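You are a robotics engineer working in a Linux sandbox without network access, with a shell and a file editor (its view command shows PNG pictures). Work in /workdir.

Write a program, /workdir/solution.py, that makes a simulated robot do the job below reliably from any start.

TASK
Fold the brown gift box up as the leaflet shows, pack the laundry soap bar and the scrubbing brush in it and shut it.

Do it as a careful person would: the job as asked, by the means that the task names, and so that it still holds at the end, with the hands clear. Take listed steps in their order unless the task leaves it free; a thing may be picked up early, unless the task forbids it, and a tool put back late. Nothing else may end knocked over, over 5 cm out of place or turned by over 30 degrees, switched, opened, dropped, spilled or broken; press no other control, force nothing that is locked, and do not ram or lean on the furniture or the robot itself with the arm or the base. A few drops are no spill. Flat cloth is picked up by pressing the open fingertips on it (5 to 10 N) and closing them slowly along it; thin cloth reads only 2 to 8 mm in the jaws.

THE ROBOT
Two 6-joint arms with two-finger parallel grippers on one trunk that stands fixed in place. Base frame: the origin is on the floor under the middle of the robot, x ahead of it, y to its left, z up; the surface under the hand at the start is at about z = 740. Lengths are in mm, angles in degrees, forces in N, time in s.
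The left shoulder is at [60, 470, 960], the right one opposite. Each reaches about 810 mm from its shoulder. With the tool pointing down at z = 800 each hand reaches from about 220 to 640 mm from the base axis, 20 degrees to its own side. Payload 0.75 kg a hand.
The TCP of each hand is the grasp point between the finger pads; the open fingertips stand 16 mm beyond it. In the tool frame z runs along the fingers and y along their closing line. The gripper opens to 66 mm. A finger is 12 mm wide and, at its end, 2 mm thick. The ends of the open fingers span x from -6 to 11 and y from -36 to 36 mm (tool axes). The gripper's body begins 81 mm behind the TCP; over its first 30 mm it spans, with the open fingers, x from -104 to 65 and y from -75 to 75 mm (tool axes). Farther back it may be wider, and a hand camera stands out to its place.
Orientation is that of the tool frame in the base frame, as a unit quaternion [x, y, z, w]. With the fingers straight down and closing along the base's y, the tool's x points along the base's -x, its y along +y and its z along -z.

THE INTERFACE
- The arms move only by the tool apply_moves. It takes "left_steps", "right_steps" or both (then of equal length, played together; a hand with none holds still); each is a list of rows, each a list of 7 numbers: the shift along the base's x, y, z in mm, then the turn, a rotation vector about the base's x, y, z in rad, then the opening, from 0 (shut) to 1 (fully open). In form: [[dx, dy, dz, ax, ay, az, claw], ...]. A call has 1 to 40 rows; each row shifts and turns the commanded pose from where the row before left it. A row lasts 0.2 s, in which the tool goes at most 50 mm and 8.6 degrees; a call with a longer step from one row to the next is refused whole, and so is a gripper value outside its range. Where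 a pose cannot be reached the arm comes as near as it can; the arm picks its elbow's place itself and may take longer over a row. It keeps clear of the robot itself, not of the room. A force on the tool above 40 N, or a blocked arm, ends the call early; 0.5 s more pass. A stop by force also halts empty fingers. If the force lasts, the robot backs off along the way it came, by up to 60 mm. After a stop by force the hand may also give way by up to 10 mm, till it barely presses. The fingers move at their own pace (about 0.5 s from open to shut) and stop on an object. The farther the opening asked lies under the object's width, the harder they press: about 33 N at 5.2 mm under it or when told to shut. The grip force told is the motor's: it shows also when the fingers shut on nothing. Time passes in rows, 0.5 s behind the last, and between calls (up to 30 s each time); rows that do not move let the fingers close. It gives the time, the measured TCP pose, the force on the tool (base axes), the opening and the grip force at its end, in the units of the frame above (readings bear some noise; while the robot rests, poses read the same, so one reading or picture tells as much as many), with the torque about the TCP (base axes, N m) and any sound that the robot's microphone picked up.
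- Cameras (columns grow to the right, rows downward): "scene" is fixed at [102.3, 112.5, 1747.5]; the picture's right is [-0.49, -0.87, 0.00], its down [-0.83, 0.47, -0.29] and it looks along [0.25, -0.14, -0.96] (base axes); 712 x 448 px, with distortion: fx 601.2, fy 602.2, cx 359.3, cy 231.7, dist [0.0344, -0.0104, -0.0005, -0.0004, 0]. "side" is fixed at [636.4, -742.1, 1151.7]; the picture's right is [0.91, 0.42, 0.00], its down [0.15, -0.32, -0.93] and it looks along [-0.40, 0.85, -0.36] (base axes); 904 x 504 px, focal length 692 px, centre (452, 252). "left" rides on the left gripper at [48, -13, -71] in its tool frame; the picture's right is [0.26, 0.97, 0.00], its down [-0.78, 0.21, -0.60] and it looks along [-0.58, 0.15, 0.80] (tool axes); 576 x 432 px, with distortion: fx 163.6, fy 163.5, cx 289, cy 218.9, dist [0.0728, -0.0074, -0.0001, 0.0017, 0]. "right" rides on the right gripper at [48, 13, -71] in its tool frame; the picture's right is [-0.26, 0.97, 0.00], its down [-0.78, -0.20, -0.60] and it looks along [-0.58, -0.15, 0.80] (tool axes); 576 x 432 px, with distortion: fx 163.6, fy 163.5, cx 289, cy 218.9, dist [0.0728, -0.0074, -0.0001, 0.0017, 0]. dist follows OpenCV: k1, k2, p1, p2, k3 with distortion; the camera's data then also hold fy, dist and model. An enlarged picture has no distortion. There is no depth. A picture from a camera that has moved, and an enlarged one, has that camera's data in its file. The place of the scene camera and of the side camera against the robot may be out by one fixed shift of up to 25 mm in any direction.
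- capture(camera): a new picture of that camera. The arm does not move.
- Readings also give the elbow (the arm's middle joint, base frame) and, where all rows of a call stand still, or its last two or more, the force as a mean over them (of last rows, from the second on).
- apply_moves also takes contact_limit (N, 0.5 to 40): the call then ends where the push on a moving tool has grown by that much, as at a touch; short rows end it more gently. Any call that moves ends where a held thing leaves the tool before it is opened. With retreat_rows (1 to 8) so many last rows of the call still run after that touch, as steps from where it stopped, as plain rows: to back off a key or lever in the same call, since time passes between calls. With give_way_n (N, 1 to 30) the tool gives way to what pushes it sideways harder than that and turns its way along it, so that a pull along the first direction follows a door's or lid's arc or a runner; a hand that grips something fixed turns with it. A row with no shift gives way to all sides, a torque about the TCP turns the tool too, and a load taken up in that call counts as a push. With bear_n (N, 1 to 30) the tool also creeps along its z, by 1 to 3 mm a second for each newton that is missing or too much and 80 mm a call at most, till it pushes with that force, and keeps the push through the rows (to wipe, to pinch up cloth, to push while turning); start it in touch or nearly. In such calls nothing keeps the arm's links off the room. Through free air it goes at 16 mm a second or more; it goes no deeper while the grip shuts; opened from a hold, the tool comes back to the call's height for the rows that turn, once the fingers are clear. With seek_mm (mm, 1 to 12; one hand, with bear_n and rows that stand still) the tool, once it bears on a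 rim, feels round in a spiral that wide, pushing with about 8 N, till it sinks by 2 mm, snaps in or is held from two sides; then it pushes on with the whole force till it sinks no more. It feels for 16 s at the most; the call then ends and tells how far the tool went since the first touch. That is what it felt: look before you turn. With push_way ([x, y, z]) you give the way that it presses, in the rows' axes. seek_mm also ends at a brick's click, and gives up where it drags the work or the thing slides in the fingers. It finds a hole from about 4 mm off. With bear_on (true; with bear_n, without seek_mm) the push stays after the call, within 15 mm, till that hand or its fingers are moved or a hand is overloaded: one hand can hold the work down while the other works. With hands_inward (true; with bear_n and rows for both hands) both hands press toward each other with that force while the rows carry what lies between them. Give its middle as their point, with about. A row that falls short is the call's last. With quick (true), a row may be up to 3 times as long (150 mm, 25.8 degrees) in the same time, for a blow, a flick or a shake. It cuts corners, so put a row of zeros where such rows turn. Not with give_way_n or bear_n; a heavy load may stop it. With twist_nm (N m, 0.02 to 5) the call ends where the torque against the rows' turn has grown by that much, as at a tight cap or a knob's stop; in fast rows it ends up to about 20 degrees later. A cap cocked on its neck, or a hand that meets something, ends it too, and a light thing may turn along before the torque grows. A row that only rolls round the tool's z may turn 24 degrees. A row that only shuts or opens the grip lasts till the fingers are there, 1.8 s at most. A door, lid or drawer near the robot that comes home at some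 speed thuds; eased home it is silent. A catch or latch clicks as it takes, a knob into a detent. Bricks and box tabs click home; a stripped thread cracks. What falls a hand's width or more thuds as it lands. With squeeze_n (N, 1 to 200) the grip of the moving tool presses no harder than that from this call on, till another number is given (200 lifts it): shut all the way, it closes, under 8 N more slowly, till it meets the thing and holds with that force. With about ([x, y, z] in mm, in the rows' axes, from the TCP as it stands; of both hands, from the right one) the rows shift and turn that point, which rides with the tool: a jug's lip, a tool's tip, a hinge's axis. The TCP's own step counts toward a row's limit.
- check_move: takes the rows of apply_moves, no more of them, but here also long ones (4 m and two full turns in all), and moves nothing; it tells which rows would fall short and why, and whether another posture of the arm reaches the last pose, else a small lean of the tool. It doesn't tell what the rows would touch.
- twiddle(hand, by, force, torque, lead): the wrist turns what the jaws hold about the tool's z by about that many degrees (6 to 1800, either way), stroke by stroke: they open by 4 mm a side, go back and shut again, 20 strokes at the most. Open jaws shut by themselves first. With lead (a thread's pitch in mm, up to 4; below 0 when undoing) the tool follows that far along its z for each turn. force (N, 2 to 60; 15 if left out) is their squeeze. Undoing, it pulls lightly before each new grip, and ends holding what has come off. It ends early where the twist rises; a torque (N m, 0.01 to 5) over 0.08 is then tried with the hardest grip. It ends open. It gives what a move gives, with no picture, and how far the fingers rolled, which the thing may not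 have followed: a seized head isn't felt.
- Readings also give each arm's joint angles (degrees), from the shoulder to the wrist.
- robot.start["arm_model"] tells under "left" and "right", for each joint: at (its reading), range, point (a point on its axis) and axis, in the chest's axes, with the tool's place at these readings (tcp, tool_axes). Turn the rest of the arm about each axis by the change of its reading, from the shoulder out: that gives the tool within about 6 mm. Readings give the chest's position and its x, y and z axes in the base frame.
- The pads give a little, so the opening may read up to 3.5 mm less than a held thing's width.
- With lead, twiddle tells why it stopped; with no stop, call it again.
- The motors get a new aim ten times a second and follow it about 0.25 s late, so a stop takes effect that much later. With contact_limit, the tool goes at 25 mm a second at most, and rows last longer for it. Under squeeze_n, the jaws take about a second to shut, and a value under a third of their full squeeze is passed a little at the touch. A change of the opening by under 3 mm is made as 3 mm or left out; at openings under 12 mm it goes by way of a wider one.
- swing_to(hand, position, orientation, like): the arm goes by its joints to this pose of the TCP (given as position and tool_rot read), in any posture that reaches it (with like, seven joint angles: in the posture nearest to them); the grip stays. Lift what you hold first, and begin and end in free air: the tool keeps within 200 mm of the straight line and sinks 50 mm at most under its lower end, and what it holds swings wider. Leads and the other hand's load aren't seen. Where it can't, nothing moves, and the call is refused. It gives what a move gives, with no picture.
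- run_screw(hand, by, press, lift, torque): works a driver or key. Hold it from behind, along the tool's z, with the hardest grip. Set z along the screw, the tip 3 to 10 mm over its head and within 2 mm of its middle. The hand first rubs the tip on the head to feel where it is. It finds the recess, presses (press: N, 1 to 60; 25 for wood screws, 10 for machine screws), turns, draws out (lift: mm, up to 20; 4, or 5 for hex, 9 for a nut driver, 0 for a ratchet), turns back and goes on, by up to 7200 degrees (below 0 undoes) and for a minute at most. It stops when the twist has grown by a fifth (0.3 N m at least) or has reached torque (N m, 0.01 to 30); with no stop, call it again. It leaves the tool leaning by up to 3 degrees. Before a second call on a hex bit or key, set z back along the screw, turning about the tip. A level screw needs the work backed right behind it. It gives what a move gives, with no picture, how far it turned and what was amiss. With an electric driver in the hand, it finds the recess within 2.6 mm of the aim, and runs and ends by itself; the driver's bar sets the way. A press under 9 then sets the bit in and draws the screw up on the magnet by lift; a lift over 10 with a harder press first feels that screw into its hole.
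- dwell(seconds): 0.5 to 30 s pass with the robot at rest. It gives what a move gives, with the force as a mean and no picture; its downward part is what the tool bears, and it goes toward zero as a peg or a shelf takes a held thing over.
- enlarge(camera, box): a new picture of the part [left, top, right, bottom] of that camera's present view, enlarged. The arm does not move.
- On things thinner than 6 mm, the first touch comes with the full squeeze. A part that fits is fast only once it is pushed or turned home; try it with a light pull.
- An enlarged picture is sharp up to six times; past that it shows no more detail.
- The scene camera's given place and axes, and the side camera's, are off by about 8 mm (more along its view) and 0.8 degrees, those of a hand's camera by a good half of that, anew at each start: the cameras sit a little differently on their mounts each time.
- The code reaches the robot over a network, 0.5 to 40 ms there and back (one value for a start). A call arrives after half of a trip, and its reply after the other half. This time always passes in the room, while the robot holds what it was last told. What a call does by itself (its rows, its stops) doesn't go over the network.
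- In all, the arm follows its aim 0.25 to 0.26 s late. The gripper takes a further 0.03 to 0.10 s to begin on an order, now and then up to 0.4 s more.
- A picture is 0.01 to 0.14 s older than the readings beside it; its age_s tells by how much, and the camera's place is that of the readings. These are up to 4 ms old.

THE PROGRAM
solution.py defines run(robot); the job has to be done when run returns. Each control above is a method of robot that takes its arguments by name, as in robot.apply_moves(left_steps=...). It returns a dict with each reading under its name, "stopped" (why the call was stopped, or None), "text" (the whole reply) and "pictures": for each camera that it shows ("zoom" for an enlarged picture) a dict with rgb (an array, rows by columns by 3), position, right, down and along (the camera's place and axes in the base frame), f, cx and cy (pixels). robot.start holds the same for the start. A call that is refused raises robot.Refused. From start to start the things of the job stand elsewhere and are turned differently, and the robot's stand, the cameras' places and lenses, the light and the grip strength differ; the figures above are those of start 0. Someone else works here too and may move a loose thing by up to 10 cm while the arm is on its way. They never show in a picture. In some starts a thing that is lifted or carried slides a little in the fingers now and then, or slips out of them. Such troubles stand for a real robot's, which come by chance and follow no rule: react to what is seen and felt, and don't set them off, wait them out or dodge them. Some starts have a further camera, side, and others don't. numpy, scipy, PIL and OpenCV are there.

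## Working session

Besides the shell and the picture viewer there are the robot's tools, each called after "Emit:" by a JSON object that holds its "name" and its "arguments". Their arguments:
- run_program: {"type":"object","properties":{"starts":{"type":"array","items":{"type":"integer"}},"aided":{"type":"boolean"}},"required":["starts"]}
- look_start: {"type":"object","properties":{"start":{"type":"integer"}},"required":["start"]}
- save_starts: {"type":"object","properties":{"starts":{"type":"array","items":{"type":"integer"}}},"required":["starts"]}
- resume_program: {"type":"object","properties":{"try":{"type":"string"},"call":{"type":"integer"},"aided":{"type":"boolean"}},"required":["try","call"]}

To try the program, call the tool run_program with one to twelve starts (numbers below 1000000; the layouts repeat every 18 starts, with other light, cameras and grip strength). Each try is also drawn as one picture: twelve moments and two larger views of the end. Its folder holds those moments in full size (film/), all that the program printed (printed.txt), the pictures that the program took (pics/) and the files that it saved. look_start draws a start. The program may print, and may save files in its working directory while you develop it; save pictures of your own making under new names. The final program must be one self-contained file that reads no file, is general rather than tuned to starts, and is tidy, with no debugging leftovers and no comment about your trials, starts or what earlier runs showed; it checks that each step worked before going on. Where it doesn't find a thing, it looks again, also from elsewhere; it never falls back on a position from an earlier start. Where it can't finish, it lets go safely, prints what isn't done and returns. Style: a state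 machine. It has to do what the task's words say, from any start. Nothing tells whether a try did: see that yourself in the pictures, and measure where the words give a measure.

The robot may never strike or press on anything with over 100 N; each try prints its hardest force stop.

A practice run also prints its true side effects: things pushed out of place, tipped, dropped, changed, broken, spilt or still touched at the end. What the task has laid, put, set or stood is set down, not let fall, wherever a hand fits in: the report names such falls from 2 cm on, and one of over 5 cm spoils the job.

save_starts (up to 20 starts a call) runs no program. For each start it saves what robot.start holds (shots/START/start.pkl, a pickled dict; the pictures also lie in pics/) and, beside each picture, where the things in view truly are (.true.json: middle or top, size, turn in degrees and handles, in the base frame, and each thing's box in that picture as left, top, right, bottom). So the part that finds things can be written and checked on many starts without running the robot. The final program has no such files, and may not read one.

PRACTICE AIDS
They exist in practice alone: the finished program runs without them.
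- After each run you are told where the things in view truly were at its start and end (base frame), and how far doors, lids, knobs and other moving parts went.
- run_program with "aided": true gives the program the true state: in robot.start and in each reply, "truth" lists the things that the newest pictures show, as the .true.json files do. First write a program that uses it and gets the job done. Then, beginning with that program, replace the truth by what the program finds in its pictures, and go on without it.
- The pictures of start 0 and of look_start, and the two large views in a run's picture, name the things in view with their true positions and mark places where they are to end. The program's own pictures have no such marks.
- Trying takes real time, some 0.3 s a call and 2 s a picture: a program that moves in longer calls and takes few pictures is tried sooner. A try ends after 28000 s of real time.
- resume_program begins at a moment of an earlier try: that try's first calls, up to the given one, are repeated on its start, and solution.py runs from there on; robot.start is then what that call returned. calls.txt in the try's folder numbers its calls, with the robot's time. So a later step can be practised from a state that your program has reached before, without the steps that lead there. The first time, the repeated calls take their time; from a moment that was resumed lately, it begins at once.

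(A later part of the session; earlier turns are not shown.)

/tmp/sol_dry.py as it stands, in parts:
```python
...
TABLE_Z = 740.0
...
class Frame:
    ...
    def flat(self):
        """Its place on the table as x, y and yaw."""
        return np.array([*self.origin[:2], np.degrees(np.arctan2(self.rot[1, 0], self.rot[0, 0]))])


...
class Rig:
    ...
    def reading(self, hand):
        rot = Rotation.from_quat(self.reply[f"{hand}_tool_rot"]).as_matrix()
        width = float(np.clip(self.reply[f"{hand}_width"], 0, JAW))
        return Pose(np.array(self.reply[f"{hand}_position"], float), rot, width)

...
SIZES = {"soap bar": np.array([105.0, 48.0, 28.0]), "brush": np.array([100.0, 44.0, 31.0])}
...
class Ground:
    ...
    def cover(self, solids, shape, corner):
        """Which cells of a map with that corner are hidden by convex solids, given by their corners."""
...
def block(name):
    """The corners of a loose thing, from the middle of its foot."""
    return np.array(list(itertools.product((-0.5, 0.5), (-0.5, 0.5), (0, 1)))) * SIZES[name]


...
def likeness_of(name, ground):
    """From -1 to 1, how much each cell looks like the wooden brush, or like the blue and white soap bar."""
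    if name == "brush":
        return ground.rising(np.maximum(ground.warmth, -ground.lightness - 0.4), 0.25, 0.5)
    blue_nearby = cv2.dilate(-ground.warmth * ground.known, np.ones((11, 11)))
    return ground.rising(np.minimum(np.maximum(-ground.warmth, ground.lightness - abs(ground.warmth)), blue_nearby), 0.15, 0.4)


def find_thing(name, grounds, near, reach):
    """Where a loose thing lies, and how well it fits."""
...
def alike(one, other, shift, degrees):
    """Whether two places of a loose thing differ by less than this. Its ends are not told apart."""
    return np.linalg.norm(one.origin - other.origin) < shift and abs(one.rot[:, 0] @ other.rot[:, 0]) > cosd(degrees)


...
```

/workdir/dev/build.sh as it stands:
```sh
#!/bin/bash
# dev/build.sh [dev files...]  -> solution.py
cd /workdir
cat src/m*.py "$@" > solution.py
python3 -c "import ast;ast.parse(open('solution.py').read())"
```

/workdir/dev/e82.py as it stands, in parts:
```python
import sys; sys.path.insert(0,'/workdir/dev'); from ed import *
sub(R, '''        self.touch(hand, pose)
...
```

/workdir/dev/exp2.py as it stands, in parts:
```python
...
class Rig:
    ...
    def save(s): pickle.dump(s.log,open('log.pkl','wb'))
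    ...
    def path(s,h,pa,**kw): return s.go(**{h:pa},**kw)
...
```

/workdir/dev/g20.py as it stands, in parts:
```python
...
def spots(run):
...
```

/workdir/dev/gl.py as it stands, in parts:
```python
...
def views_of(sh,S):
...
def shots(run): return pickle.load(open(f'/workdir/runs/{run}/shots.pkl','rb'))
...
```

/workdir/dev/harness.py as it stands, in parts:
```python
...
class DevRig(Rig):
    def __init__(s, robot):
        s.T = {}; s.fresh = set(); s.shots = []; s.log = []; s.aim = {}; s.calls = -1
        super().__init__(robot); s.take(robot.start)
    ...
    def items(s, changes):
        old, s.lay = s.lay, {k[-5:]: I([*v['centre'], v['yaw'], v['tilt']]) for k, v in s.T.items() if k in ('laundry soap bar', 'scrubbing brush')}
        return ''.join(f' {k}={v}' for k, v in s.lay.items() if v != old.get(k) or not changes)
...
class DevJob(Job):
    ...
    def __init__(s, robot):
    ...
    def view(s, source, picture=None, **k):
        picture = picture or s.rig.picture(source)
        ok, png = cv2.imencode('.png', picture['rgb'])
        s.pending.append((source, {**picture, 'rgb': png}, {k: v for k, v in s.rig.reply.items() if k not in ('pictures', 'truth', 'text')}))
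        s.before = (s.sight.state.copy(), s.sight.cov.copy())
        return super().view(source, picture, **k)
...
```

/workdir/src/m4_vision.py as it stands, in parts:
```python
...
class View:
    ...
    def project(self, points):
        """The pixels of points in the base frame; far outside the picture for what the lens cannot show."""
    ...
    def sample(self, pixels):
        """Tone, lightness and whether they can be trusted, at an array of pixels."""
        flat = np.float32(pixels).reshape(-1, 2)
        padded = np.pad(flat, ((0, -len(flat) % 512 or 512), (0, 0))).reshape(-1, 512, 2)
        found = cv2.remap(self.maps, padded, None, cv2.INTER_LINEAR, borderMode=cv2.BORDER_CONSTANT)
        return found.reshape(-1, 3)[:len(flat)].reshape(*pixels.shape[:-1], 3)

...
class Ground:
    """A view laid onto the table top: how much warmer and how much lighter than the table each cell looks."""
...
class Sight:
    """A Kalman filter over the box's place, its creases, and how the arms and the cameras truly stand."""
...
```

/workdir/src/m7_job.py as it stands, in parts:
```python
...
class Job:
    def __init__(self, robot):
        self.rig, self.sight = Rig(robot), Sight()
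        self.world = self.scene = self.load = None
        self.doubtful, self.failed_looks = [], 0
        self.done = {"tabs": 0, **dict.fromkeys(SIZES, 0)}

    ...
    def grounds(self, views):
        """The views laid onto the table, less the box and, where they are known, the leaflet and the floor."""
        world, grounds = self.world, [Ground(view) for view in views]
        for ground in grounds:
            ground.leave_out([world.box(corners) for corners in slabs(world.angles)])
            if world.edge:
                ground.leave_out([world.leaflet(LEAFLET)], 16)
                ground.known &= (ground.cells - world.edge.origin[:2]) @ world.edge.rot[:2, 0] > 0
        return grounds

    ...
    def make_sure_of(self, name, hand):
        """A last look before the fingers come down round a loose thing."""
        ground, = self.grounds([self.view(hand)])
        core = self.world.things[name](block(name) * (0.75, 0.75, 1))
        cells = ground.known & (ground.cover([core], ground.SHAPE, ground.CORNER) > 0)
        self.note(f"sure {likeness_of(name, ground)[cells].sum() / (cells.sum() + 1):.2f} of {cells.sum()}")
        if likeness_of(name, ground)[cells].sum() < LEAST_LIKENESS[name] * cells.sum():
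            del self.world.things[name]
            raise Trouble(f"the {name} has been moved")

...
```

```bash
cd /workdir && grep -vE '^   (lag|level|bent|press |glance|pinch|carried|drag)' runs/082_start91/printed.txt | cut -c1-190 | head -90; cat /tmp/dry82.txt | cut -c1-600
```

```text
   NOTE 1.60 times; it has an f, cx and cy of its own
   TROUBLE no place on the table suits the next step t=650 #467 (474,58,153) wt=1.4 iw=10 ls=86 lbe=93 llw=0.8 rs=89 rfe=90 rbe=94 p bar=678,-254,754,18,0 brush=551,-254,755,-127,0
   done t=656 #471 (474,58,153) fw=37 wt=1.4 iw=10 ls=86? lbe=93 llw=0.8 rs=89 rfe=90 rbe=94 p bar=678,-254,754,18,0 brush=551,-254,755,-127,0 | err 10,1,0 
== Move to 412,120,198 cpu 44
== Carry box left cost 0.0 z 0,0,-10 tip 91,0,37
   done t=701 #483 (402,121,-162) fw=36 wt=1.3 iw=10 ls=86? lfe=90 lbe=93 llw=0.8? rs=88 rfe=90 rbe=94 p bar=678,-254,754,18,0 brush=551,-254,755,-127,0 | err 10,-0,0 
== Move to 412,120,220 cpu 80
== Carry box left cost 0.0 z 0,0,-10 tip 92,0,37
   done t=745 #494 (401,119,-139) fw=36 wt=1.3 iw=10 ls=86 lfe=90 lbe=93 llw=0.8? rs=90 rfe=90 rbe=94 p bar=678,-254,754,18,0 brush=551,-254,755,-127,0 | err 10,1,0 
== RollOver inner wall left cost 4.0 z 3,4,-8 tip -28,-195,50 anchor 25,120,3 -5,0,-9
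   pressed tip -29,-80,18 F 2,-4,-1 A 68,-72,64 F 2,1,-23 t=781 #526 (403,122,-139) wt=72 iw=108
   NOTE heard: click, click
   eased 9.0 9.4 tip -29,-80,17 F 1,-2,-1 A 69,-71,63 F 4,2,-20 t=782 #527 (402,123,-139) wt=82 iw=98
   done t=793 #536 (403,123,-139) fw=90 wt=89 iw=90 ls=89 lfe=90 lbe=93 llw=0.8? rs=90 rfe=90 rbe=94 p bar=678,-254,754,18,0 brush=551,-254,755,-127,0 | err 10,0,0 rlw-4
== SeatTabs tabs left cost 1.1 z 0,0,-10 tip 0,-71,61 anchor 55,120,3 -4,-2,-9
   pressed tip -2,-69,59 F -1,1,-28 A 51,120,7 F -2,-1,-18 t=807 #547 (405,126,-138) fw=90 wt=90 iw=90 lfe=90
   rocked tip -2,-69,59 F -1,3,-27 A 51,120,7 F -3,-1,-19 t=811 #552 (405,126,-138) wt=90 iw=89
   done t=819 #558 (406,127,-138) fw=90 wt=90 iw=89 ls=89 lfe=90 lbe=93 llw=0.8? rs=90 rfe=90 rbe=94 p bar=678,-254,754,18,0 brush=551,-254,755,-127,0 | err 10,0,-0 rlw-4
#### LID_EDGES t=819 #558 (406,127,-138) fw=90 wt=90 iw=89 ls=89 lfe=90 lbe=93 llw=0.8? rs=90 rfe=90 rbe=94 p bar=678,-254,754,18,0 brush=551,-254,755,-127,0 cpu 85
== Nick lid flap right cost 2.4 z -4,-1,-9 tip 41,302,3
   done t=848 #582 (410,124,-139) fw=90 wt=90 iw=89 lf=10? ls=89 lfe=90 lbe=93 llw=0.8? rs=90 rfe=90 rbe=94 p bar=678,-254,754,18,0 brush=551,-254,755,-127,0 | err 11,1,0 
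== Move to 547,150,144 cpu 96
== Carry box left cost 0.0 z 0,0,-10 tip 91,0,37
   done t=877 #594 (536,146,144) fw=90? wt=90 iw=89 lf=10 ls=89 lfe=90? lbe=93 llw=0.8 rs=90 rfe=90 rbe=94 p bar=678,-254,754,18,0 brush=551,-254,755,-127,0 | err 10,1,-0 
== Nick left lid wing right cost 1.5 z 1,-2,-10 tip -112,236,3
   done t=908 #620 (536,147,144) fw=90 wt=90 iw=89 lf=10 ls=89? lfe=90? lbe=93 llw=11 rs=90 rfe=90 rbe=94 p bar=678,-254,754,18,0 brush=551,-254,755,-127,0 | err 10,0,-0 
== Fold left lid wing right cost 1.7 z 4,-3,-8 tip -138,237,11 anchor 25,185,3 -2,1,-10
   done t=944 #650 (538,144,144) fw=90 wt=90 iw=89 lf=10 ls=89? lfe=90? lbe=93 llw=96 rs=90 rfe=90 rbe=94 p bar=678,-254,754,18,0 brush=551,-254,755,-127,0 | err 11,1,-0 
== Fold lid flap right cost 1.7 z 3,-4,-8 tip -42,329,11 anchor 0,192,3 -5,0,-9
   done t=975 #676 (539,141,144) fw=90 wt=90 iw=89 lf=51 ls=89? lfe=90? lbe=93 llw=96 rs=90 rfe=90 rbe=94 p bar=678,-254,754,18,0 brush=551,-254,755,-127,0 | err 12,0,0 
== Move to 637,60,81 cpu 106
== Carry box left cost 1.7 z 0,-4,-9 tip 90,38,37
   done t=999 #687 (626,59,81) fw=90? wt=90 iw=89 lf=51 ls=89 lfe=90 lbe=93 llw=96 rs=90 rfe=90? rbe=94 p bar=678,-254,754,18,0 brush=551,-254,755,-127,0 | err 12,2,1 lfe-6
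== Nick right lid wing left cost 1.1 z -1,0,-10 tip 112,222,3
   done t=1029 #711 (626,59,81) fw=90? wt=90 iw=89? lf=51 ls=89 lfe=90 lbe=93 llw=96 rs=90 rfe=90? rbe=94 rlw=11 p bar=678,-254,754,18,0 brush=551,-254,755,-127,0 | err 12,2,1 lfe-6
== Fold right lid wing left cost 2.1 z -4,2,-9 tip 138,209,11 anchor -25,245,3 4,-2,-9
   done t=1058 #741 (627,60,81) fw=90? wt=90 iw=89? lf=51 ls=89 lfe=90 lbe=93 llw=96 rs=90 rfe=90? rbe=94 rlw=94 p bar=678,-254,754,18,0 brush=551,-254,755,-127,0 | err 13,3,0 lfe-6
#### BACK t=1058 #741 (627,60,81) fw=90? wt=90 iw=89? lf=51 ls=89 lfe=90 lbe=93 llw=96 rs=90 rfe=90? rbe=94 rlw=94 p bar=678,-254,754,18,0 brush=551,-254,755,-127,0 cpu 109
   TROUBLE no place on the table suits the next step t=1058 #741 (627,60,81) 
   done t=1064 #745 (627,60,81) fw=90? wt=90 iw=89 lf=51 ls=89 lfe=90 lbe=93 llw=96 rs=90 rfe=90? rbe=94 rlw=94 p bar=678,-254,754,18,0 brush=551,-254,755,-127,0 | err 13,3,0 lfe-6
== Move to 548,150,198 cpu 128
== Carry box left cost 2.0 z -2,-4,-9 tip 91,38,37
   done t=1098 #758 (569,111,159) fw=90 wt=90 iw=89 lf=51 ls=89? lfe=90? lbe=92 llw=96 rs=90 rfe=90 rbe=94 rlw=94 p bar=678,-254,754,18,0 brush=551,-254,755,-127,0 | err 12,4,0 
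== Carry box left cost 0.1 z 0,2,-10 tip 91,0,37
   done t=1114 #770 (537,146,-162) fw=90 wt=90 iw=89 lf=51 ls=89? lfe=90 lbe=92 llw=96? rs=90 rfe=90 rbe=94 rlw=94 p bar=678,-254,754,18,0 brush=551,-254,755,-127,0 | err 12,4,-0 lfe-6
== Move to 458,30,288 cpu 138
== Carry box left cost 0.6 z 2,0,-10 tip 0,-73,37
   done t=1141 #781 (446,25,-72) fw=90 wt=89 iw=90 lf=51? ls=89 lfe=90 lbe=92 llw=96 rs=90 rfe=90 rbe=94 rlw=94? p bar=678,-254,754,18,0 brush=551,-254,755,-127,0 | err 11,3,0 lfe-5
== RaiseBack back wall left cost 2.4 z 1,5,-9 tip -81,189,35 anchor 55,-12,3 0,4,-9
   gripped 2.1 tip -83,192,34 F 0,1,-6 A 54,-7,6 F -1,2,-20 t=1156 #792 (450,28,-73) llw=87
   raised 2.3 tip -88,60,112 F -7,-6,4 A 53,-8,6 F 1,2,-22 t=1160 #793 (449,28,-72) bw=84 l=-5.5 llw=88
   lowered 2.5 tip -74,128,103 F 9,6,-2 A 57,-6,6 F -2,1,-21 t=1162 #794 (455,26,-76) bw=46 l=10 llw=90
   done t=1170 #800 (455,26,-76) fw=90 wt=89 iw=90 bw=26 l=-0.7? lf=51? ls=89 lfe=90 lbe=92 llw=90 rs=90 rfe=90 rbe=94 rlw=94 p bar=678,-254,754,18,0 brush=551,-254,755,-127,0 | err 10,2,1 b
#### PACK t=1170 #800 (455,26,-76) fw=90 wt=89 iw=90 bw=26 l=-0.7? lf=51? ls=89 lfe=90 lbe=92 llw=90 rs=90 rfe=90 rbe=94 rlw=94 p bar=678,-254,754,18,0 brush=551,-254,755,-127,0 cpu 143
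== Pack brush right cost 2.5 z -1,5,-9 tip -33,5,16
   spot 564,-252,54 true 551,-254,755,-127
   sure 1.00 of 306 tip 297,27,51 F 1,6,-2 A -413,-48,309 F -1,-1,2 t=1181 #805 (455,26,-76) 
   gripped 43.5 tip 295,22,10 F 0,3,-5 A -413,-48,309 F -1,-0,2 t=1184 #807 (455,26,-76)  brush=553,-255,755,-126,0
   done t=1208 #820 (455,26,-76) fw=90 wt=89 iw=90 bw=26 l=-0.7? lf=51? ls=89 lfe=90 lbe=92 llw=90 rs=90 rfe=90 rbe=94 rlw=94 p bar=678,-254,754,18,0 brush=456,66,758,-166,0 | err 11,2,1 bw-
== Move to 547,-30,162 cpu 146
== Carry box right cost 1.4 z -2,2,-10 tip 92,0,37
   done t=1228 #831 (513,-11,-161) fw=90 wt=89 iw=90 bw=24 l=-1.4 lf=51 ls=89 lfe=90 lbe=92? llw=90? rs=89 rfe=90 rbe=94 rlw=94 p bar=678,-254,754,18,0 brush=551,-6,758,110,0 | err 11,1,0 l+
== Carry box right cost 0.7 z 0,-2,-10 tip 92,38,37
   done t=1242 #842 (537,-28,162) fw=90 wt=89 iw=90 bw=24 l=-1.4 lf=51 ls=89? lfe=90? lbe=92 llw=90 rs=89 rfe=90 rbe=94 rlw=94 p bar=678,-254,754,18,0 brush=570,-47,758,73,0 | err 11,3,0 rfe
== Pack soap bar right cost 2.1 z 1,-6,-8 tip 33,5,16
   spot 692,-252,15 true 678,-254,754,18
   sure -0.89 of 437 tip -210,170,52 F 1,-0,3 A 357,-350,308 F 0,-0,4 t=1248 #847 (537,-28,162) 
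   TROUBLE the soap bar has been moved t=1248 #847 (537,-28,162) 
   done t=1253 #853 (537,-28,162) fw=90 wt=89 iw=90 bw=24 l=-1.4 lf=51 ls=89? lfe=90? lbe=92 llw=90 rs=89 rfe=90 rbe=94 rlw=94 p bar=678,-254,754,18,0 brush=570,-47,758,73,0 | err 11,3,0 rfe
== Pack soap bar right cost 2.2 z 1,-6,-8 tip 33,5,16
   spot 692,-248,18 true 678,-254,754,18
   sure -0.27 of 448 tip -207,167,51 F 2,1,3 A 357,-348,308 F 4,-0,-2 t=1259 #859 (537,-28,162) 
   TROUBLE the soap bar has been moved t=1259 #859 (537,-28,162) 
   done t=1265 #865 (537,-28,162) fw=90 wt=89 iw=90 bw=24 l=-1.4 lf=51 ls=89? lfe=90? lbe=92 llw=90 rs=89 rfe=90 rbe=94 rlw=94 p bar=678,-254,754,18,0 brush=570,-47,758,73,0 | err 11,3,0 rfe
== Pack soap bar right cost 2.2 z 1,-6,-8 tip 33,5,16
   spot 688,-248,15 true 678,-254,754,18
   sure -0.85 of 431 tip -206,169,53 F 3,1,2 A 356,-348,309 F 4,1,-2 t=1271 #871 (537,-28,162) 
   TROUBLE the soap bar has been moved t=1271 #871 (537,-28,162) 
   done t=1276 #877 (537,-28,162) fw=90 wt=89 iw=90 bw=24 l=-1.4 lf=51 ls=89? lfe=90? lbe=92 llw=90 rs=89 rfe=90 rbe=94 rlw=94 p bar=678,-254,754,18,0 brush=570,-47,758,73,0 | err 11,3,0 rfe
== Pack soap bar right cost 2.2 z 1,-6,-8 tip 33,5,16
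   spot 692,-248,15 true 678,-254,754,18
   sure -0.86 of 432 tip -208,167,53 F -6,-5,-1 A 355,-346,308 F 5,-0,-2 t=1282 #882 (537,-28,162) 
   TROUBLE the soap bar has been moved t=1282 #882 (537,-28,162) 
   done t=1288 #888 (537,-28,162) fw=90 wt=89 iw=90 bw=24 l=-1.4 lf=51 ls=89? lfe=90? lbe=92 llw=90 rs=89 rfe=90 rbe=94 rlw=94 p bar=678,-254,754,18,0 brush=570,-47,758,73,0 | err 11,3,0 rfe
== Pack soap bar right cost 2.2 z 1,-6,-8 tip 33,5,16
   spot 688,-252,15 true 678,-254,754,18
   sure -0.66 of 431 tip -205,173,53 F -0,-1,3 A 357,-348,308 F 4,0,-2 t=1293 #893 (537,-28,162) 
   TROUBLE the soap bar has been moved t=1293 #893 (537,-28,162) 
Not done: pack the soap bar and the brush; shut the lid; see that the lid stays shut. Last trouble: the soap bar has been moved
END t=1296 #895 (537,-28,162) fw=90 wt=89 iw=90 bw=24 l=-1.4 lf=51 ls=89 lfe=90 lbe=92 llw=90 rs=89? rfe=90? rbe=94 rlw=94 p bar=678,-254,754,18,0 brush=570,-47,758,73,0
corner 632,-363 (np.int64(-708), np.int64(-364))
The box is folded, packed and shut.
1 105s Park-so(624,-288,18)0 Fetch-br(540,-108,123)1 Park-br(576,-224,25)2 Nrs0 Frs1 [C 422,75,59 0] Nls1 Fls1 Trbe3 Tlfe3 Tlbe4 Sls0 [C 435,60,162 0] Trfe2 Srs1 Niw0 Rfw1 [C 390,60,180 0] Riw2 St0 Nllw2 [C 615,-60,63 3] Fllw1 Nrlw1 Nlf1 Frlw2 Flf3 [C 410,24,-32 4] [C 322,60,-72 0] Rbw2 Psb1 Pb2 [C 367,90,-9 1] Sl1
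corner 631,-371 (np.int64(-708), np.int64(16))
The box is folded, packed and shut.
2 126s Park-br(640,-288,17)0 Fetch-so(544,-76,165)3 Park-so(656,-192,-5)2 Nls0 Nrs0 [D 420,40,59 0] Frs0 Fls1 Trbe2 Tlfe2 Tlbe3 Sls0 [C 458,60,162 0] Trfe2 Srs1 Niw1 Rfw1 [C 390,90,-162 0] Riw3 St0 Nlf1 Flf3 [C 570,60,135 1] Nllw1 Fllw0 Nrlw1 Frlw2 [C 390,0,-162 1] Rbw2 Pb1 Psb3 Sl1
corner 690,-430 (np.int64(-792), np.int64(-208))
The box is folded, packed and shut.
9 99s Park-so(688,-304,15)2 Nrs0 Frs1 Nls1 Fls2 Tlbe4 [C 367,90,63 0] Trbe2 Tlfe3 Sls0 Trfe4 Srs1 [C 480,-60,18 0] Niw1 Rfw1 [C 367,30,-18 1] Riw3 St0 Nlf0 Nllw1 Nrlw3 [C 570,-60,45 2] Frlw0 Fllw2 Flf3 [C 390,30,-18 1] Rbw2 Psb2 Fetch-br(580,-172,123)3 Pb2 Sl1
corner 619,-371 (np.int64(-700), np.int64(-252))
The box is folded, packed and shut.
14 90s Fetch-so(566,-65,78)3 Park-so(624,-288,18)2 Fetch-br(520,-17,36)2 Park-br(656,-192,25)2 Nrs0 Frs1 [C 435,60,63 0] Nls1 Fls1 Tlbe3 Trbe2 Tlfe3 Sls0 [C 457,60,162 0] Trfe2 Srs1 Niw1 Rfw1 [C 390,60,180 0] Riw2 St0 Nllw2 [C 637,150,108 1] Nlf0 Fllw1 Nrlw1 Frlw1 Flf2 [C 367,30,-153 2] Rbw2 Psb1 [C 390,60,171 0] Pb2 Sl1
corner 617,-362 (np.int64(-692), np.int64(-80))
The box is folded, packed and shut.
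17 164s Park-so(624,-288,18)0 Park-br(656,-192,-5)2 Nls0 Nrs0 Frs2 Fls3 [C 435,30,18 0] Tlfe2 Trbe2 [C 435,30,-36 0] Tlbe2 Sls0 Trfe2 Srs1 [C 435,0,18 0] Niw1 Rfw0 [C 367,30,-18 1] Riw3 St0 Nlf0 Nllw1 Nrlw3 [C 548,-90,36 1] Frlw1 Flf1 Fllw2 [C 412,30,-18 0] Rbw2 Psb1 Pb2 Sl1
corner 622,-368 (np.int64(-700), np.int64(-332))
The box is folded, packed and shut.
13 64s Park-so(624,-288,18)0 Nls0 Fls2 [C 435,90,-162 1] Nrs0 Frs3 Trbe2 Tlfe3 [C 367,60,153 1] Tlbe2 Sls1 Trfe3 [C 413,60,-153 1] Srs1 Niw0 Rfw1 Riw2 St1 Nlf1 [C 507,-66,94 2] [C 547,-120,45 0] Nrlw1 Frlw0 Flf1 [C 525,-60,36 0] Nllw1 Fllw3 [C 367,60,-9 1] Rbw2 Psb1 Pb1 Sl1
The box is folded, packed and shut.
11 101s Nls0 Fls2 [C 370,55,145 2] [C 390,30,126 0] Nrs0 Frs1 Trfe2 Tlbe2 [C 358,93,164 1] [C 345,120,180 0] Tlfe2 Sls1 [C 390,120,-162 0] Trbe3 [C 435,90,144 0] Srs1 Niw0 Rfw1 Park-so(384,-384,15)0 Park-br(544,-368,12)0 [C 390,30,171 0] Riw3 St0 Nlf0 Nllw1 Fllw3 Flf4 [C 525,150,171 0] Nrlw2 Frlw3 [C 345,0,-153 0] Rbw1 Psb0 Pb0 Sl1
The box is folded, packed and shut.
0 73s Nrs1 Frs2 [C 390,60,72 0] Nls2 Fls1 Trbe2 Tlfe3 Trfe4 Srs0 [C 457,30,0 0] Tlbe2 Sls1 Niw2 Rfw1 [C 390,-30,-9 0] Riw2 St0 Nlf0 Nllw2 Nrlw3 Flf4 [C 300,-30,-72 0] Frlw1 Fllw2 Rbw2 Pb0 Psb0 [C 323,-30,-27 0] Sl1
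The box is folded, packed and shut.
3 104s Nls1 [D 320,100,-4 0] Nrs0 Frs3 [C 412,30,63 0] Fls1 Trbe2 Tlfe2 Tlbe3 Sls0 [C 367,30,-27 1] Trfe2 Srs1 Niw1 Rfw1 Riw2 St0 Nlf0 Nllw1 [C 547,-90,36 1] Nrlw1 Frlw1 Flf1 Fllw2 [C 368,0,-27 1] Rbw1 Pb0 Psb0 Sl1
The box is folded, packed and shut.
4 77s [D 520,10,4 0] Nls2 Fls3 [C 457,0,45 1] Nrs1 Frs1 Tlfe2 Trbe2 [C 457,0,-36 1] Trfe2 Srs2 Tlbe2 Sls0 Niw1 Rfw1 Riw3 St1 Nlf1 [C 615,240,108 2] Nrlw1 Frlw2 Nllw2 Fllw3 Flf3 [C 457,0,-27 2] Rbw3 Pb1 Psb2 Sl2
corner 184,-599 (np.int64(-604), np.int64(652))
The box is folded, packed and shut.
5 87s Nls1 Fls3 [C 413,0,63 0] Nrs0 Frs1 Trbe2 Tlfe2 Tlbe3 Sls0 [C 390,30,-27 1] Trfe2 Srs1 Niw1 Rfw1 Riw2 St0 Nlf0 Nllw1 [C 525,-120,45 0] Nrlw1 Frlw0 Flf2 Fllw3 [C 368,0,-27 0] Rbw1 Psb0 Pb0 Sl1
corner 195,-559 (np.int64(-564), np.int64(652))
The box is folded, packed and shut.
6 67s Nrs2 Frs2 [C 390,60,72 2] Nls2 Fls1 Trbe2 Tlfe3 Trfe4 Srs0 [C 457,30,0 0] Tlbe2 Sls1 Niw2 Rfw1 [C 345,-60,-18 1] Riw3 St0 Nlf0 Nllw2 Flf3 Nrlw4 [C 300,-30,-72 0] Frlw1 Fllw2 Rbw2 Psb0 Pb0 [C 323,-30,-27 0] Sl1
The box is folded, packed and shut.
7 134s Nls0 [D 360,100,-2 0] Nrs1 Frs4 [C 390,30,-90 2] Fls1 Tlbe3 Trfe3 Tlfe3 Sls0 Trbe4 Srs0 [C 413,0,-9 0] Niw0 Rfw1 Riw3 St0 Nlf0 Nllw1 Nrlw4 [C 570,-120,36 0] Fllw1 Flf2 Frlw2 [C 413,0,-36 0] Rbw2 Psb0 Pb1 Sl2
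corner 184,-600 (np.int64(-600), np.int64(660))
The box is folded, packed and shut.
8 85s Nrs1 Frs3 [C 412,30,63 2] Nls2 Fls1 Trbe2 Tlfe2 Tlbe3 Sls0 [C 367,30,-27 1] Trfe2 Srs1 Niw1 Rfw1 Riw2 St0 Nlf0 Nllw1 [C 323,-180,-36 0] Fllw1 Flf2 Nrlw3 Frlw3 [C 323,-30,-36 0] Rbw1 Pb0 Psb0 Sl2
The box is folded, packed and shut.
10 83s Nrs2 Frs2 [C 390,0,54 1] Nls1 Fls1 Tlfe2 Trbe2 [C 412,-60,-18 0] Trfe2 Srs2 Tlbe2 Sls1 Niw0 Rfw1 Riw2 St0 Nlf0 Nllw1 [C 323,-210,-36 0] Fllw1 Flf1 Nrlw2 Frlw3 [C 367,0,-36 0] Rbw1 Pb0 Psb1 Sl2
The box is folded, packed and shut.
12 122s Nls0 Nrs4 [D 484,41,-1 0] Fls3 [C 413,30,63 1] Frs1 Trbe2 Tlfe2 Tlbe3 Sls0 [C 390,30,-27 1] Trfe2 Srs1 Niw1 Rfw1 Riw2 St0 Nlf0 Nllw1 [C 548,-90,45 1] Nrlw1 Frlw0 Flf2 Fllw2 [C 390,0,-36 0] Rbw1 Pb0 Psb0 Sl2
The box is folded, packed and shut.
15 99s Nrs0 Frs1 Nls1 Fls2 Trbe2 Tlfe2 [C 435,60,99 0] Tlbe2 Sls0 Trfe3 Srs0 [C 480,-60,18 1] Niw1 Rfw1 [C 367,0,-18 1] Riw2 St0 Nlf0 Nllw1 Nrlw4 [C 570,-120,36 1] Fllw1 Flf2 Frlw2 [C 390,0,-36 0] Rbw1 Pb1 Psb1 Sl2
```

```bash
cd /workdir && ls runs/082_start91/pics | tail -40 | tr '\n' ' '; grep -n "LEAST_LIKENESS" -B3 -A60 src/m4_vision.py | sed -n 1,130p; cat dev/g20.py
```

```text
910_left.json 910_left.png 911_right.json 911_right.png 912_zoom.json 912_zoom.png 915_right.json 915_right.png 919_right.json 919_right.png 923_left.json 923_left.png 924_right.json 924_right.png 925_zoom.json 925_zoom.png 928_right.json 928_right.png 931_right.json 931_right.png 935_left.json 935_left.png 936_right.json 936_right.png 937_zoom.json 937_zoom.png 939_right.json 939_right.png 942_right.json 942_right.png 946_left.json 946_left.png 947_right.json 947_right.png 948_zoom.json 948_zoom.png 950_right.json 950_right.png 953_right.json 953_right.png 270-    return fit, on_table(place)
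271-
272-
273:LEAST_LIKENESS = {"soap bar": -0.25, "brush": 0.3}  # in the hand's shadow, the white of the soap bar looks like the table
274-
275-
276-def likeness_of(name, ground):
277-    """From -1 to 1, how much each cell looks like the wooden brush, or like the blue and white soap bar."""
278-    if name == "brush":
279-        return ground.rising(np.maximum(ground.warmth, -ground.lightness - 0.4), 0.25, 0.5)
280-    blue_nearby = cv2.dilate(-ground.warmth * ground.known, np.ones((11, 11)))
281-    return ground.rising(np.minimum(np.maximum(-ground.warmth, ground.lightness - abs(ground.warmth)), blue_nearby), 0.15, 0.4)
282-
283-
284-def find_thing(name, grounds, near, reach):
285-    """Where a loose thing lies, and how well it fits."""
286-    likenesses = [likeness_of(name, ground) for ground in grounds]
287-    seen_only = [np.where(ground.known, likeness, np.float32(-1)) for ground, likeness in zip(grounds, likenesses)]
288-    fit, place = best_place(grounds, seen_only, [block(name)], near, reach, range(0, 180, 12), 9)
289-    place = best_place(grounds, likenesses, [block(name)], place, 30, place[2] + np.arange(-12, 13, 3), 9)[1]
290-    return fit, on_table(place)
291-
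292-
293-def twist(before, after):
294-    """The small motion from one frame to another, as the shift of the base's origin and the turn."""
295-    spin = to_rotvec(after.rot @ before.rot.T)
296-    return np.append(after.origin - before.origin - np.cross(spin, before.origin), spin)
297-
298-
299-FINGER_OUTLINE = np.array([(15.6, 17.5, -20), (8.75, 0.3, 16.4), (-1.25, 0, 15.6), (-17.7, 4.5, -30)])
300-
301-# Narrow panels show too little of themselves. Their creases are sought together with the next, among these settings.
302-CHAINS = {"wall top": ([], []), "back wall": ([], []),
303-          "inner wall": (ROLL[1:], [(part * bend, bend - part * bend) for bend in range(0, 181, 5) for part in (0.1, 0.3, 0.5)]),
304-          "lid": (LID[:2], [(back, lid) for back in range(0, 91, 6) for lid in np.arange(-5, 48 if back < 90 else 96, 2.5)])}
305-
306-
307-class Sight:
308-    """A Kalman filter over the box's place, its creases, and how the arms and the cameras truly stand."""
309-    PART = {"box": slice(0, 3), "angles": slice(3, 17), "left": slice(17, 35), "right": slice(35, 53), "scene": slice(53, 59)}
310-    DRIFT = np.concatenate([[0.3, 0.3, 0.1], np.full(14, 0.5), Calibration.DRIFT, Calibration.DRIFT, [0.3] * 3, [0.01] * 3])
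311-
312-    def __init__(self):
313-        self.state = np.zeros(len(self.DRIFT))
314-        self.cov = np.diag(np.concatenate([self.DRIFT[:17], Calibration.SPREAD, Calibration.SPREAD, [14] * 3, [0.6] * 3]) ** 2)
315-
316-    @property
317-    def box(self):
318-        return on_table(self.state[:3])
319-
320-    @property
321-    def angles(self):
322-        return dict(zip(CREASES, self.state[self.PART["angles"]].tolist()))
323-
324-    def calibration(self, hand):
325-        return Calibration(hand, self.state[self.PART[hand]])
326-
327-    def assume(self, index, values, spreads):
328-        """Forgets what was known of a part of the state, and takes these values for it."""
329-        index = np.atleast_1d(np.arange(len(self.state))[index])
330-        self.state[index], self.cov[index], self.cov[:, index] = values, 0, 0
331-        self.cov[index, index] = np.square(spreads)
332-
333-    def loosen(self, slid):
# replays the spot looks: fit, share seen, error
from gl import *
NAMES={'soap bar':'laundry soap bar','brush':'scrubbing brush'}
def spots(run):
    marks=pickle.load(open(f'/workdir/runs/{run}/marks.pkl','rb'))
    for k,sh in enumerate(shots(run)):
        if sh['tag']!='spot': continue
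        m=marks[max(c for c in marks if c<=sh['calls'])]; S=Sight(); S.state,S.cov=[a.copy() for a in sh['before']]
        V=views_of(sh,S); J=Job.__new__(Job)
        J.world=World(S.box,Frame(*m['edge']),Frame(*m['leaflet']),{k:Frame(*v) for k,v in m['things'].items()},S.angles,m['ends'])
        tcp=V[0].reading.tcp; name=min(J.world.things,key=lambda n:np.linalg.norm(J.world.things[n].origin[:2]-tcp[:2]))
        yield k,sh,J,V,name
if __name__=='__main__':
  for run in sys.argv[1:]:
    out=[]
    for k,sh,J,V,n in spots(run):
        G=J.grounds(V); b=J.world.things[n]; t=sh['truth'][NAMES[n]]
        fit,f=find_thing(n,G,b.flat(),130); e=np.linalg.norm(f.origin[:2]-t['centre'][:2]); a=abs(wrap(2*(f.flat()[2]-t['yaw'])))/2
        c=G[0].cover([on_table([*t['centre'][:2],t['yaw']])(block(n))],G[0].SHAPE,G[0].CORNER)>0
        lean=np.degrees(np.arcsin(V[0].reading.rot[2,0]))
        out.append(f"k{k} {n[0]} fit {fit:.2f} seen {G[0].known[c].mean():.2f} e{e:.0f} a{a:.0f} l{lean:.0f}")
    print(run[-2:],' | '.join(out),flush=True)
```

```bash
cd /workdir && for r in 074 075 077 081; do grep -h -B3 '^   sure' runs/${r}_start*/printed.txt | grep -E '^==|sure' | awk '/^==/{n=$3} /sure/{print n, $2}'; done | sort -k1,1 -k2,2n | awk '{a[$1]=a[$1]" "$2} END{for(k in a) print k, a[k]}'
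```

```text
brush  -1.00 -0.07 0.96 0.99 0.99 0.99 0.99 0.99 0.99 1.00 1.00 1.00 1.00 1.00 1.00 1.00 1.00 1.00 1.00 1.00 1.00 1.00 1.00 1.00 1.00 1.00 1.00 1.00 1.00 1.00 1.00 1.00 1.00 1.00 1.00 1.00 1.00 1.00 1.00 1.00 1.00 1.00 1.00 1.00 1.00 1.00 1.00 1.00 1.00 1.00 1.00 1.00
soap  -1.00 -0.96 0.03 0.04 0.20 0.24 0.26 0.26 0.27 0.27 0.27 0.29 0.30 0.30 0.34 0.35 0.36 0.36 0.37 0.37 0.38 0.38 0.38 0.38 0.39 0.39 0.40 0.41 0.41 0.42 0.44 0.45 0.46 0.47 0.47 0.48 0.48 0.50 0.50 0.50 0.52 0.53 0.53 0.53 0.54 0.54 0.55 0.55 0.55 0.56 0.58 0.59 0.59 0.61 0.61 0.61 0.61 0.63 0.63 0.63 0.64 0.66 0.67 0.68 0.70 0.70
```

```bash
cd /workdir && python3 -c "
from PIL import Image
ims=[Image.open(f'runs/082_start91/pics/{n}.png') for n in ('950_right','953_right')]
W=Image.new('RGB',(1152,432)); [W.paste(im,(576*i,0)) for i,im in enumerate(ims)]; W.save('/tmp/a82.png')"; grep -n "^class Ground" -A75 src/m4_vision.py
```

```text
179:class Ground:
180-    """A view laid onto the table top: how much warmer and how much lighter than the table each cell looks."""
181-    CELL = 4.0
182-    CORNER = np.array([40.0, -660.0])
183-    SHAPE = (220, 330)
184-
185-    def __init__(self, view):
186-        self.eye = view.camera.origin
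187-        self.cells = self.CORNER + self.CELL * np.moveaxis(np.indices(self.SHAPE), 0, -1)
188-        tone, light, trust = np.moveaxis(view.sample(view.project(np.dstack([self.cells, np.full(self.SHAPE, TABLE_Z)]))), -1, 0)
189-        self.known = (trust > 0.9) & (np.linalg.norm(self.cells - self.eye[:2], axis=-1) < 4 * (self.eye[2] - TABLE_Z))
190-        middle = self.known & (abs(self.cells - (450, 0)) < (230, 450)).all(-1)
191-        self.known &= middle.sum() > 500
192-        grey = np.percentile(tone[middle], 18) if self.known.any() else 0.0
193-        self.warmth = tone - grey
194-        self.lightness = light - (np.median(light[middle & (abs(self.warmth) < 0.08)]) if self.known.any() else 0.0)
195-
196-    def rising(self, values, low, high):
197-        """-1 up to `low`, 1 from `high` on, 0 where the cell was not seen."""
198-        return np.float32(np.interp(values, (low, high), (-1, 1)) * self.known)
199-
200-    def cover(self, solids, shape, corner):
201-        """Which cells of a map with that corner are hidden by convex solids, given by their corners."""
202-        covered = np.zeros(shape, np.uint8)
203-        for corners in solids:
204-            scale = (self.eye[2] - TABLE_Z) / np.maximum(self.eye[2] - corners[:, 2:], (self.eye[2] - TABLE_Z) / 3)
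205-            shadow = (self.eye[:2] + (corners[:, :2] - self.eye[:2]) * scale - corner) / self.CELL
206-            cv2.fillConvexPoly(covered, cv2.convexHull(np.int32(shadow[:, ::-1] * 8)), 1, cv2.LINE_8, 3)
207-        return covered
208-
209-    def leave_out(self, solids, margin=8):
210-        grown = np.ones((2 * int(margin / self.CELL) + 1,) * 2)
211-        self.known &= cv2.dilate(self.cover(solids, self.SHAPE, self.CORNER), grown) == 0
212-
213-    def match(self, likeness, place, solids, rim):
214-        """How well solids that stand at `place` would fit at each cell instead."""
215-        extent = abs(np.vstack(solids) - (*place[:2], TABLE_Z)).max(0)
216-        half = int(min(130, (extent[:2].max() + extent[2] + 2.5 * rim) / self.CELL))
217-        shape = self.cover(solids, (2 * half + 1, 2 * half + 1), place[:2] - half * self.CELL)
218-        template = shape - cv2.GaussianBlur(np.float32(shape), (0, 0), rim / self.CELL)
219-        return cv2.matchTemplate(np.pad(likeness, half), template, cv2.TM_CCORR) / (abs(template).sum() + 1e-6)
220-
221-
222-def best_place(grounds, likenesses, solids, near, reach, yaws, rim):
223-    """The place on the table, within reach of `near`, where solids fit best, and how well they fit there."""
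224-    allowed = np.linalg.norm(grounds[0].cells - near[:2], axis=-1) < reach
225-    best = (-np.inf, None)
226-    for yaw in yaws:
227-        frame = on_table([*near[:2], yaw])
228-        fit = sum(ground.match(likeness, near, [frame(corners) for corners in solids], rim)
229-                  for ground, likeness in zip(grounds, likenesses))
230-        cell = np.unravel_index(np.where(allowed, fit, -np.inf).argmax(), fit.shape)
231-        if fit[cell] > best[0]:
232-            best = (fit[cell], np.array([*grounds[0].cells[cell], yaw]))
233-    return best
234-
235-
236-def slabs(angles):
237-    """The corners of each panel, in the box frame."""
238-    return [frame(np.pad(PANELS[name].outline, ((0, 0), (0, 1)), constant_values=BOARD))
239-            for name, frame in panel_frames(angles).items()]
240-
241-
242-def block(name):
243-    """The corners of a loose thing, from the middle of its foot."""
244-    return np.array(list(itertools.product((-0.5, 0.5), (-0.5, 0.5), (0, 1)))) * SIZES[name]
245-
246-
247-def find_table(grounds):
248-    """The table's edge next to the robot, beyond which there is most grey and least floor, and its two ends."""
249-    grey = np.clip(sum(ground.rising(-ground.warmth, -0.17, -0.07) for ground in grounds), -1, 1) - 0.03
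250-    cells = grounds[0].cells
251-    near, marks, best = np.linalg.norm(cells, axis=-1) < 610, np.arange(-1200, 1201, 4), (-np.inf, None)
252-    for yaw in np.arange(-60, 61, 1.5):
253-        way = turn(Z, yaw)[:2, 0]
254-        gains = np.cumsum(np.histogram(cells[near] @ way, marks, weights=grey[near])[0][::-1])[::-1]
```

View /tmp/a82.png

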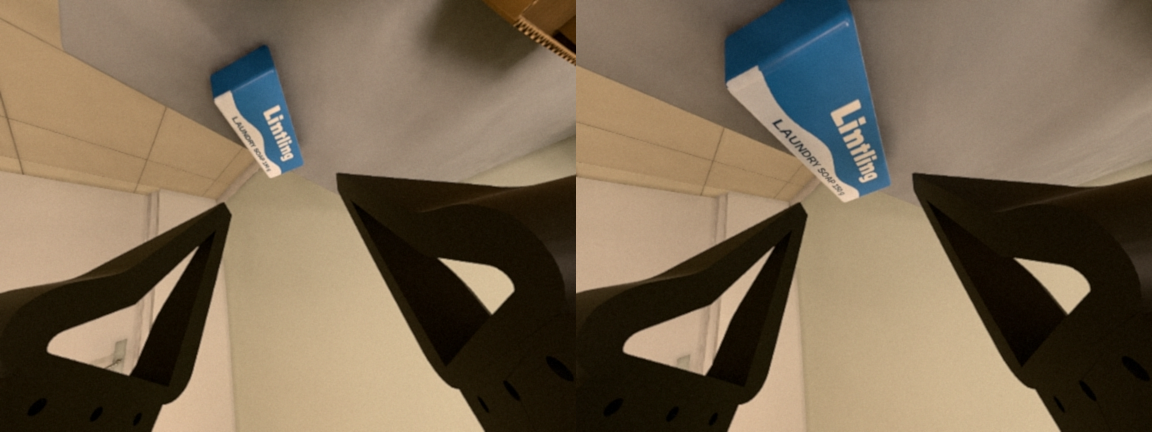

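```bash
cd /workdir && sed -n 1,60p src/m4_vision.py | grep -n -i -A6 "tone" | head -50; cat dev/gl.py | head -30; cat > dev/g33.py <<'EOF'
from gl import *
import glob
for run in sys.argv[1:]:
    out=[]
    for k,sh in enumerate(shots(run)):
        S=Sight(); S.state,S.cov=[a.copy() for a in sh['before']]
        for v in views_of(sh,S):
            G=Ground(v); tone=v.sample(v.project(np.dstack([G.cells,np.full(G.SHAPE,TABLE_Z)])))[...,0]
            m=G.known&(abs(G.cells-(450,0))<(230,450)).all(-1)
            if m.sum()>500: out.append((np.percentile(tone[m],18),np.percentile(tone[m&(tone>-0.4)],18),np.percentile(tone[m],1),sh['calls']))
    a=np.array(out); print(run,len(a),'grey',np.percentile(a[:,1],(0,50,100)).round(2),'differs',[(round(x,2),round(y,2),int(c)) for x,y,z,c in out if abs(x-y)>0.04],'bluest',a[:,2].min().round(2),flush=True)
EOF
cd dev; timeout 500 python3 g33.py 082_start91 081_start74 081_start89 | sed 's/np.float32//g'
```

```text
6:    """One picture. Cardboard stands out by its `tone`, the log of red over blue, whatever the light."""
7-
8-    def __init__(self, source, picture, reading=None):
9-        self.source, self.reading = source, reading
10-        axes = np.stack([picture[key] for key in ("right", "down", "along")], 1)
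11-        self.camera = self.given = Frame(Rotation.from_matrix(axes).as_matrix(), np.array(picture["position"], float))
12-        self.focal = np.array([picture["f"], picture.get("fy", picture["f"])])
--
33:        """Tone, lightness and whether they can be trusted, at an array of pixels."""
34-        flat = np.float32(pixels).reshape(-1, 2)
35-        padded = np.pad(flat, ((0, -len(flat) % 512 or 512), (0, 0))).reshape(-1, 512, 2)
36-        found = cv2.remap(self.maps, padded, None, cv2.INTER_LINEAR, borderMode=cv2.BORDER_CONSTANT)
37-        return found.reshape(-1, 3)[:len(flat)].reshape(*pixels.shape[:-1], 3)
38-
39-    @functools.cached_property
--
42:        tone, _, trust = cv2.split(cv2.resize(self.maps, None, fx=0.25, fy=0.25, interpolation=cv2.INTER_AREA))
43:        return np.interp(tone - np.percentile(tone[trust >= 0.9 * trust.max()], 18), (0.2, 0.45), (-1, 1)) * trust
44-
45-    def filling(self, solids):
46-        """The area in square mm that shows cardboard within the silhouette of convex solids, less that which does not."""
47-        covered = np.zeros(self.cardboard.shape, np.uint8)
48-        for pixels in map(self.project, solids):
49-            if pixels.min() > -9999:
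# gl.py RUN.. : replays the glances of runs; prints those with a low agreement
from vt import *
def views_of(sh,S):
    V=[]
    for src,p,r in sh['views']:
        p={**p,'rgb':cv2.imdecode(p['rgb'],1)}
        rd=lambda h:Pose(np.array(r[h+'_position'],float),Rotation.from_quat(r[h+'_tool_rot']).as_matrix(),float(np.clip(r[h+'_width'],0,66)))
        v=View(src,p,rd(src) if src in HANDS else None); v.camera=S.camera(v)
        balls=[arm_balls(h,*vars(S.calibration(h).true_pose(rd(h))).values()) for h in HANDS]
        v.mask(np.vstack(balls),np.tile(ARM_RADII,2),[(Frame(np.eye(3),np.zeros(3)),*map(np.array,PLATFORM))]); V.append(v)
    return V
def shots(run): return pickle.load(open(f'/workdir/runs/{run}/shots.pkl','rb'))
if __name__=='__main__':
  for run in sys.argv[1:]:
    out=[]
    for k,sh in enumerate(shots(run)):
        if sh['tag']!='glance': continue
        S=Sight(); S.state,S.cov=[a.copy() for a in sh['before']]; V=views_of(sh,S)
        S.loosen(3.0); S.loosen_arm(V[0].source,2.5); S.refine(V); su,w=S.support(V,S.angles).sum(1); out.append((su/(w+4),k,sh['calls'],w))
    out.sort(); print(run,len(out),'median %.2f'%np.median([o[0] for o in out]),' '.join(f'k{k}#{c}:{a:.2f}/{w:.0f}' for a,k,c,w in out[:8]),flush=True)
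082_start91 112 grey [0.  0.2 0.7] differs [((-0.82), (0.25), 853), ((-0.4), (0.25), 865), ((-0.82), (0.25), 877), ((-0.85), (0.25), 888)] bluest -1.34
081_start74 191 grey [-0.1 -0.   0.2] differs [((0.03), (0.07), 417)] bluest -1.76
081_start89 197 grey [0.  0.1 0.5] differs [((-0.58), (0.03), 808)] bluest -1.91
```

```bash
cd /workdir && cat > dev/e83.py <<'EOF'
import sys; sys.path.insert(0,'/workdir/dev'); from ed import *
sub(V, '''    def __init__(self, view):
        self.eye''', '''    def __init__(self, view, things=()):
        self.eye''')
sub(V, '''(abs(self.cells - (450, 0)) < (230, 450)).all(-1)
''', '''(abs(self.cells - (450, 0)) < (230, 450)).all(-1) & (self.cover(things, self.SHAPE, self.CORNER) == 0)
''')
sub(J, '''        world, grounds = self.world, [Ground(view) for view in views]
''', '''        world = self.world
        grounds = [Ground(view, [frame(block(name)) for name, frame in world.things.items()]) for view in views]
''')
sub(J, '''        """A last look before the fingers come down round a loose thing."""
        ground, = self.grounds([self.view(hand)])
        core = self.world.things[name](block(name) * (0.75, 0.75, 1))
        cells = ground.known & (ground.cover([core], ground.SHAPE, ground.CORNER) > 0)
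''', '''        """A last look before the fingers come down round a loose thing, unless such a look has been wrong about this place."""
        frame = self.world.things[name]
        if name in self.seemed_gone and alike(frame, self.seemed_gone[name], 9, 7):
            return
        ground, = self.grounds([self.view(hand)])
        cells = ground.known & (ground.cover([frame(block(name) * (0.75, 0.75, 1))], ground.SHAPE, ground.CORNER) > 0)
''')
sub(J, '''cells.sum():
            del self.world.things[name]
''', '''cells.sum():
            self.seemed_gone[name] = self.world.things.pop(name)
''')
sub(J, "self.doubtful, self.failed_looks = [], 0\n        self.done", "self.doubtful, self.failed_looks, self.seemed_gone = [], 0, {}\n        self.done")
EOF
python3 dev/e83.py && dev/build.sh dev/harness.py && cat > dev/g34.py <<'EOF'
# replays spot and last looks with the present code
from g20 import *
import glob
res={n:[] for n in SIZES}; few=[]
for run in sys.argv[1:]:
    SH=shots(run)
    for k,sh,J,V,n in spots(run):
        G=J.grounds(V); b=J.world.things[n]; fit,f=find_thing(n,G,b.flat(),130)
        if not G[0].known.any(): few.append((run,k,'spot'))
        if k+1>=len(SH): continue
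        nx=SH[k+1]; S=Sight(); S.state,S.cov=[a.copy() for a in sh['before']]
        v=views_of({'views':nx['views'][:1]},S)
        if v[0].source!=V[0].source or v[0].reading.width<60 or v[0].reading.tcp[2]>830: continue
        J.world.things[n]=f; g,=J.grounds(v); cells=g.known&(g.cover([f(block(n)*(.75,.75,1))],g.SHAPE,g.CORNER)>0)
        if not cells.sum(): few.append((run,k,'sure'))
        res[n].append((round(float(likeness_of(n,g)[cells].sum()/(cells.sum()+1)),2),round(float(fit),2)))
for n in res: print(n,sorted(res[n])[:14],len(res[n]),'least fits',sorted(f for _,f in res[n])[:5])
print(few)
EOF
cd dev; timeout 560 python3 g34.py 082_start91 $(cd ../runs; ls -d 081* 077*)
```

```text
Traceback (most recent call last):
  File "/workdir/dev/g34.py", line 7, in <module>
    for k,sh,J,V,n in spots(run):
                      ~~~~~^^^^^
  File "/workdir/dev/g20.py", line 11, in spots
    tcp=V[0].reading.tcp; name=min(J.world.things,key=lambda n:np.linalg.norm(J.world.things[n].origin[:2]-tcp[:2]))
                               ~~~^^^^^^^^^^^^^^^^^^^^^^^^^^^^^^^^^^^^^^^^^^^^^^^^^^^^^^^^^^^^^^^^^^^^^^^^^^^^^^^^^^
ValueError: min() iterable argument is empty
```

```bash
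cd /workdir/dev && sed -i 's/^        tcp=V\[0\].reading.tcp; name=/        if not J.world.things or V[0].reading is None: continue\n        tcp=V[0].reading.tcp; name=/' g20.py && timeout 560 python3 g34.py 082_start91 $(cd ../runs; ls -d 081* 077*)
```

```text
soap bar [(-1.0, 0.64), (-0.96, 0.53), (0.0, 0.52), (0.0, 0.52), (0.0, 0.53), (0.0, 0.57), (0.25, 0.5), (0.28, 0.52), (0.33, 0.46), (0.33, 0.63), (0.34, 0.71), (0.36, 0.53), (0.38, 0.44), (0.38, 0.51)] 39 least fits [0.4, 0.43, 0.43, 0.44, 0.44]
brush [(-1.0, 0.58), (-0.06, 0.7), (0.99, 0.51), (0.99, 0.55), (0.99, 0.56), (0.99, 0.62), (0.99, 0.7), (1.0, 0.52), (1.0, 0.53), (1.0, 0.55), (1.0, 0.56), (1.0, 0.57), (1.0, 0.58), (1.0, 0.59)] 31 least fits [0.51, 0.52, 0.53, 0.55, 0.55]
[('082_start91', 48, 'sure'), ('082_start91', 50, 'sure'), ('082_start91', 52, 'sure'), ('082_start91', 54, 'sure')]
```

```bash
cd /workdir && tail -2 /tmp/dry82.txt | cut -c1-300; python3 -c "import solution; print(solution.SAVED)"
```

```text
The box is folded, packed and shut.
16 92s Nrs2 Frs4 [C 412,60,63 0] Nls1 Fls1 Trbe3 Tlfe3 Tlbe3 Sls0 [C 368,30,-27 1] Trfe2 Srs1 Niw1 Rfw1 Riw2 St0 Nlf0 Nllw1 [C 525,-180,36 0] Flf1 Nrlw2 Frlw1 Fllw3 [C 368,0,-27 0] Rbw1 Psb0 Pb0 Sl1
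None
```

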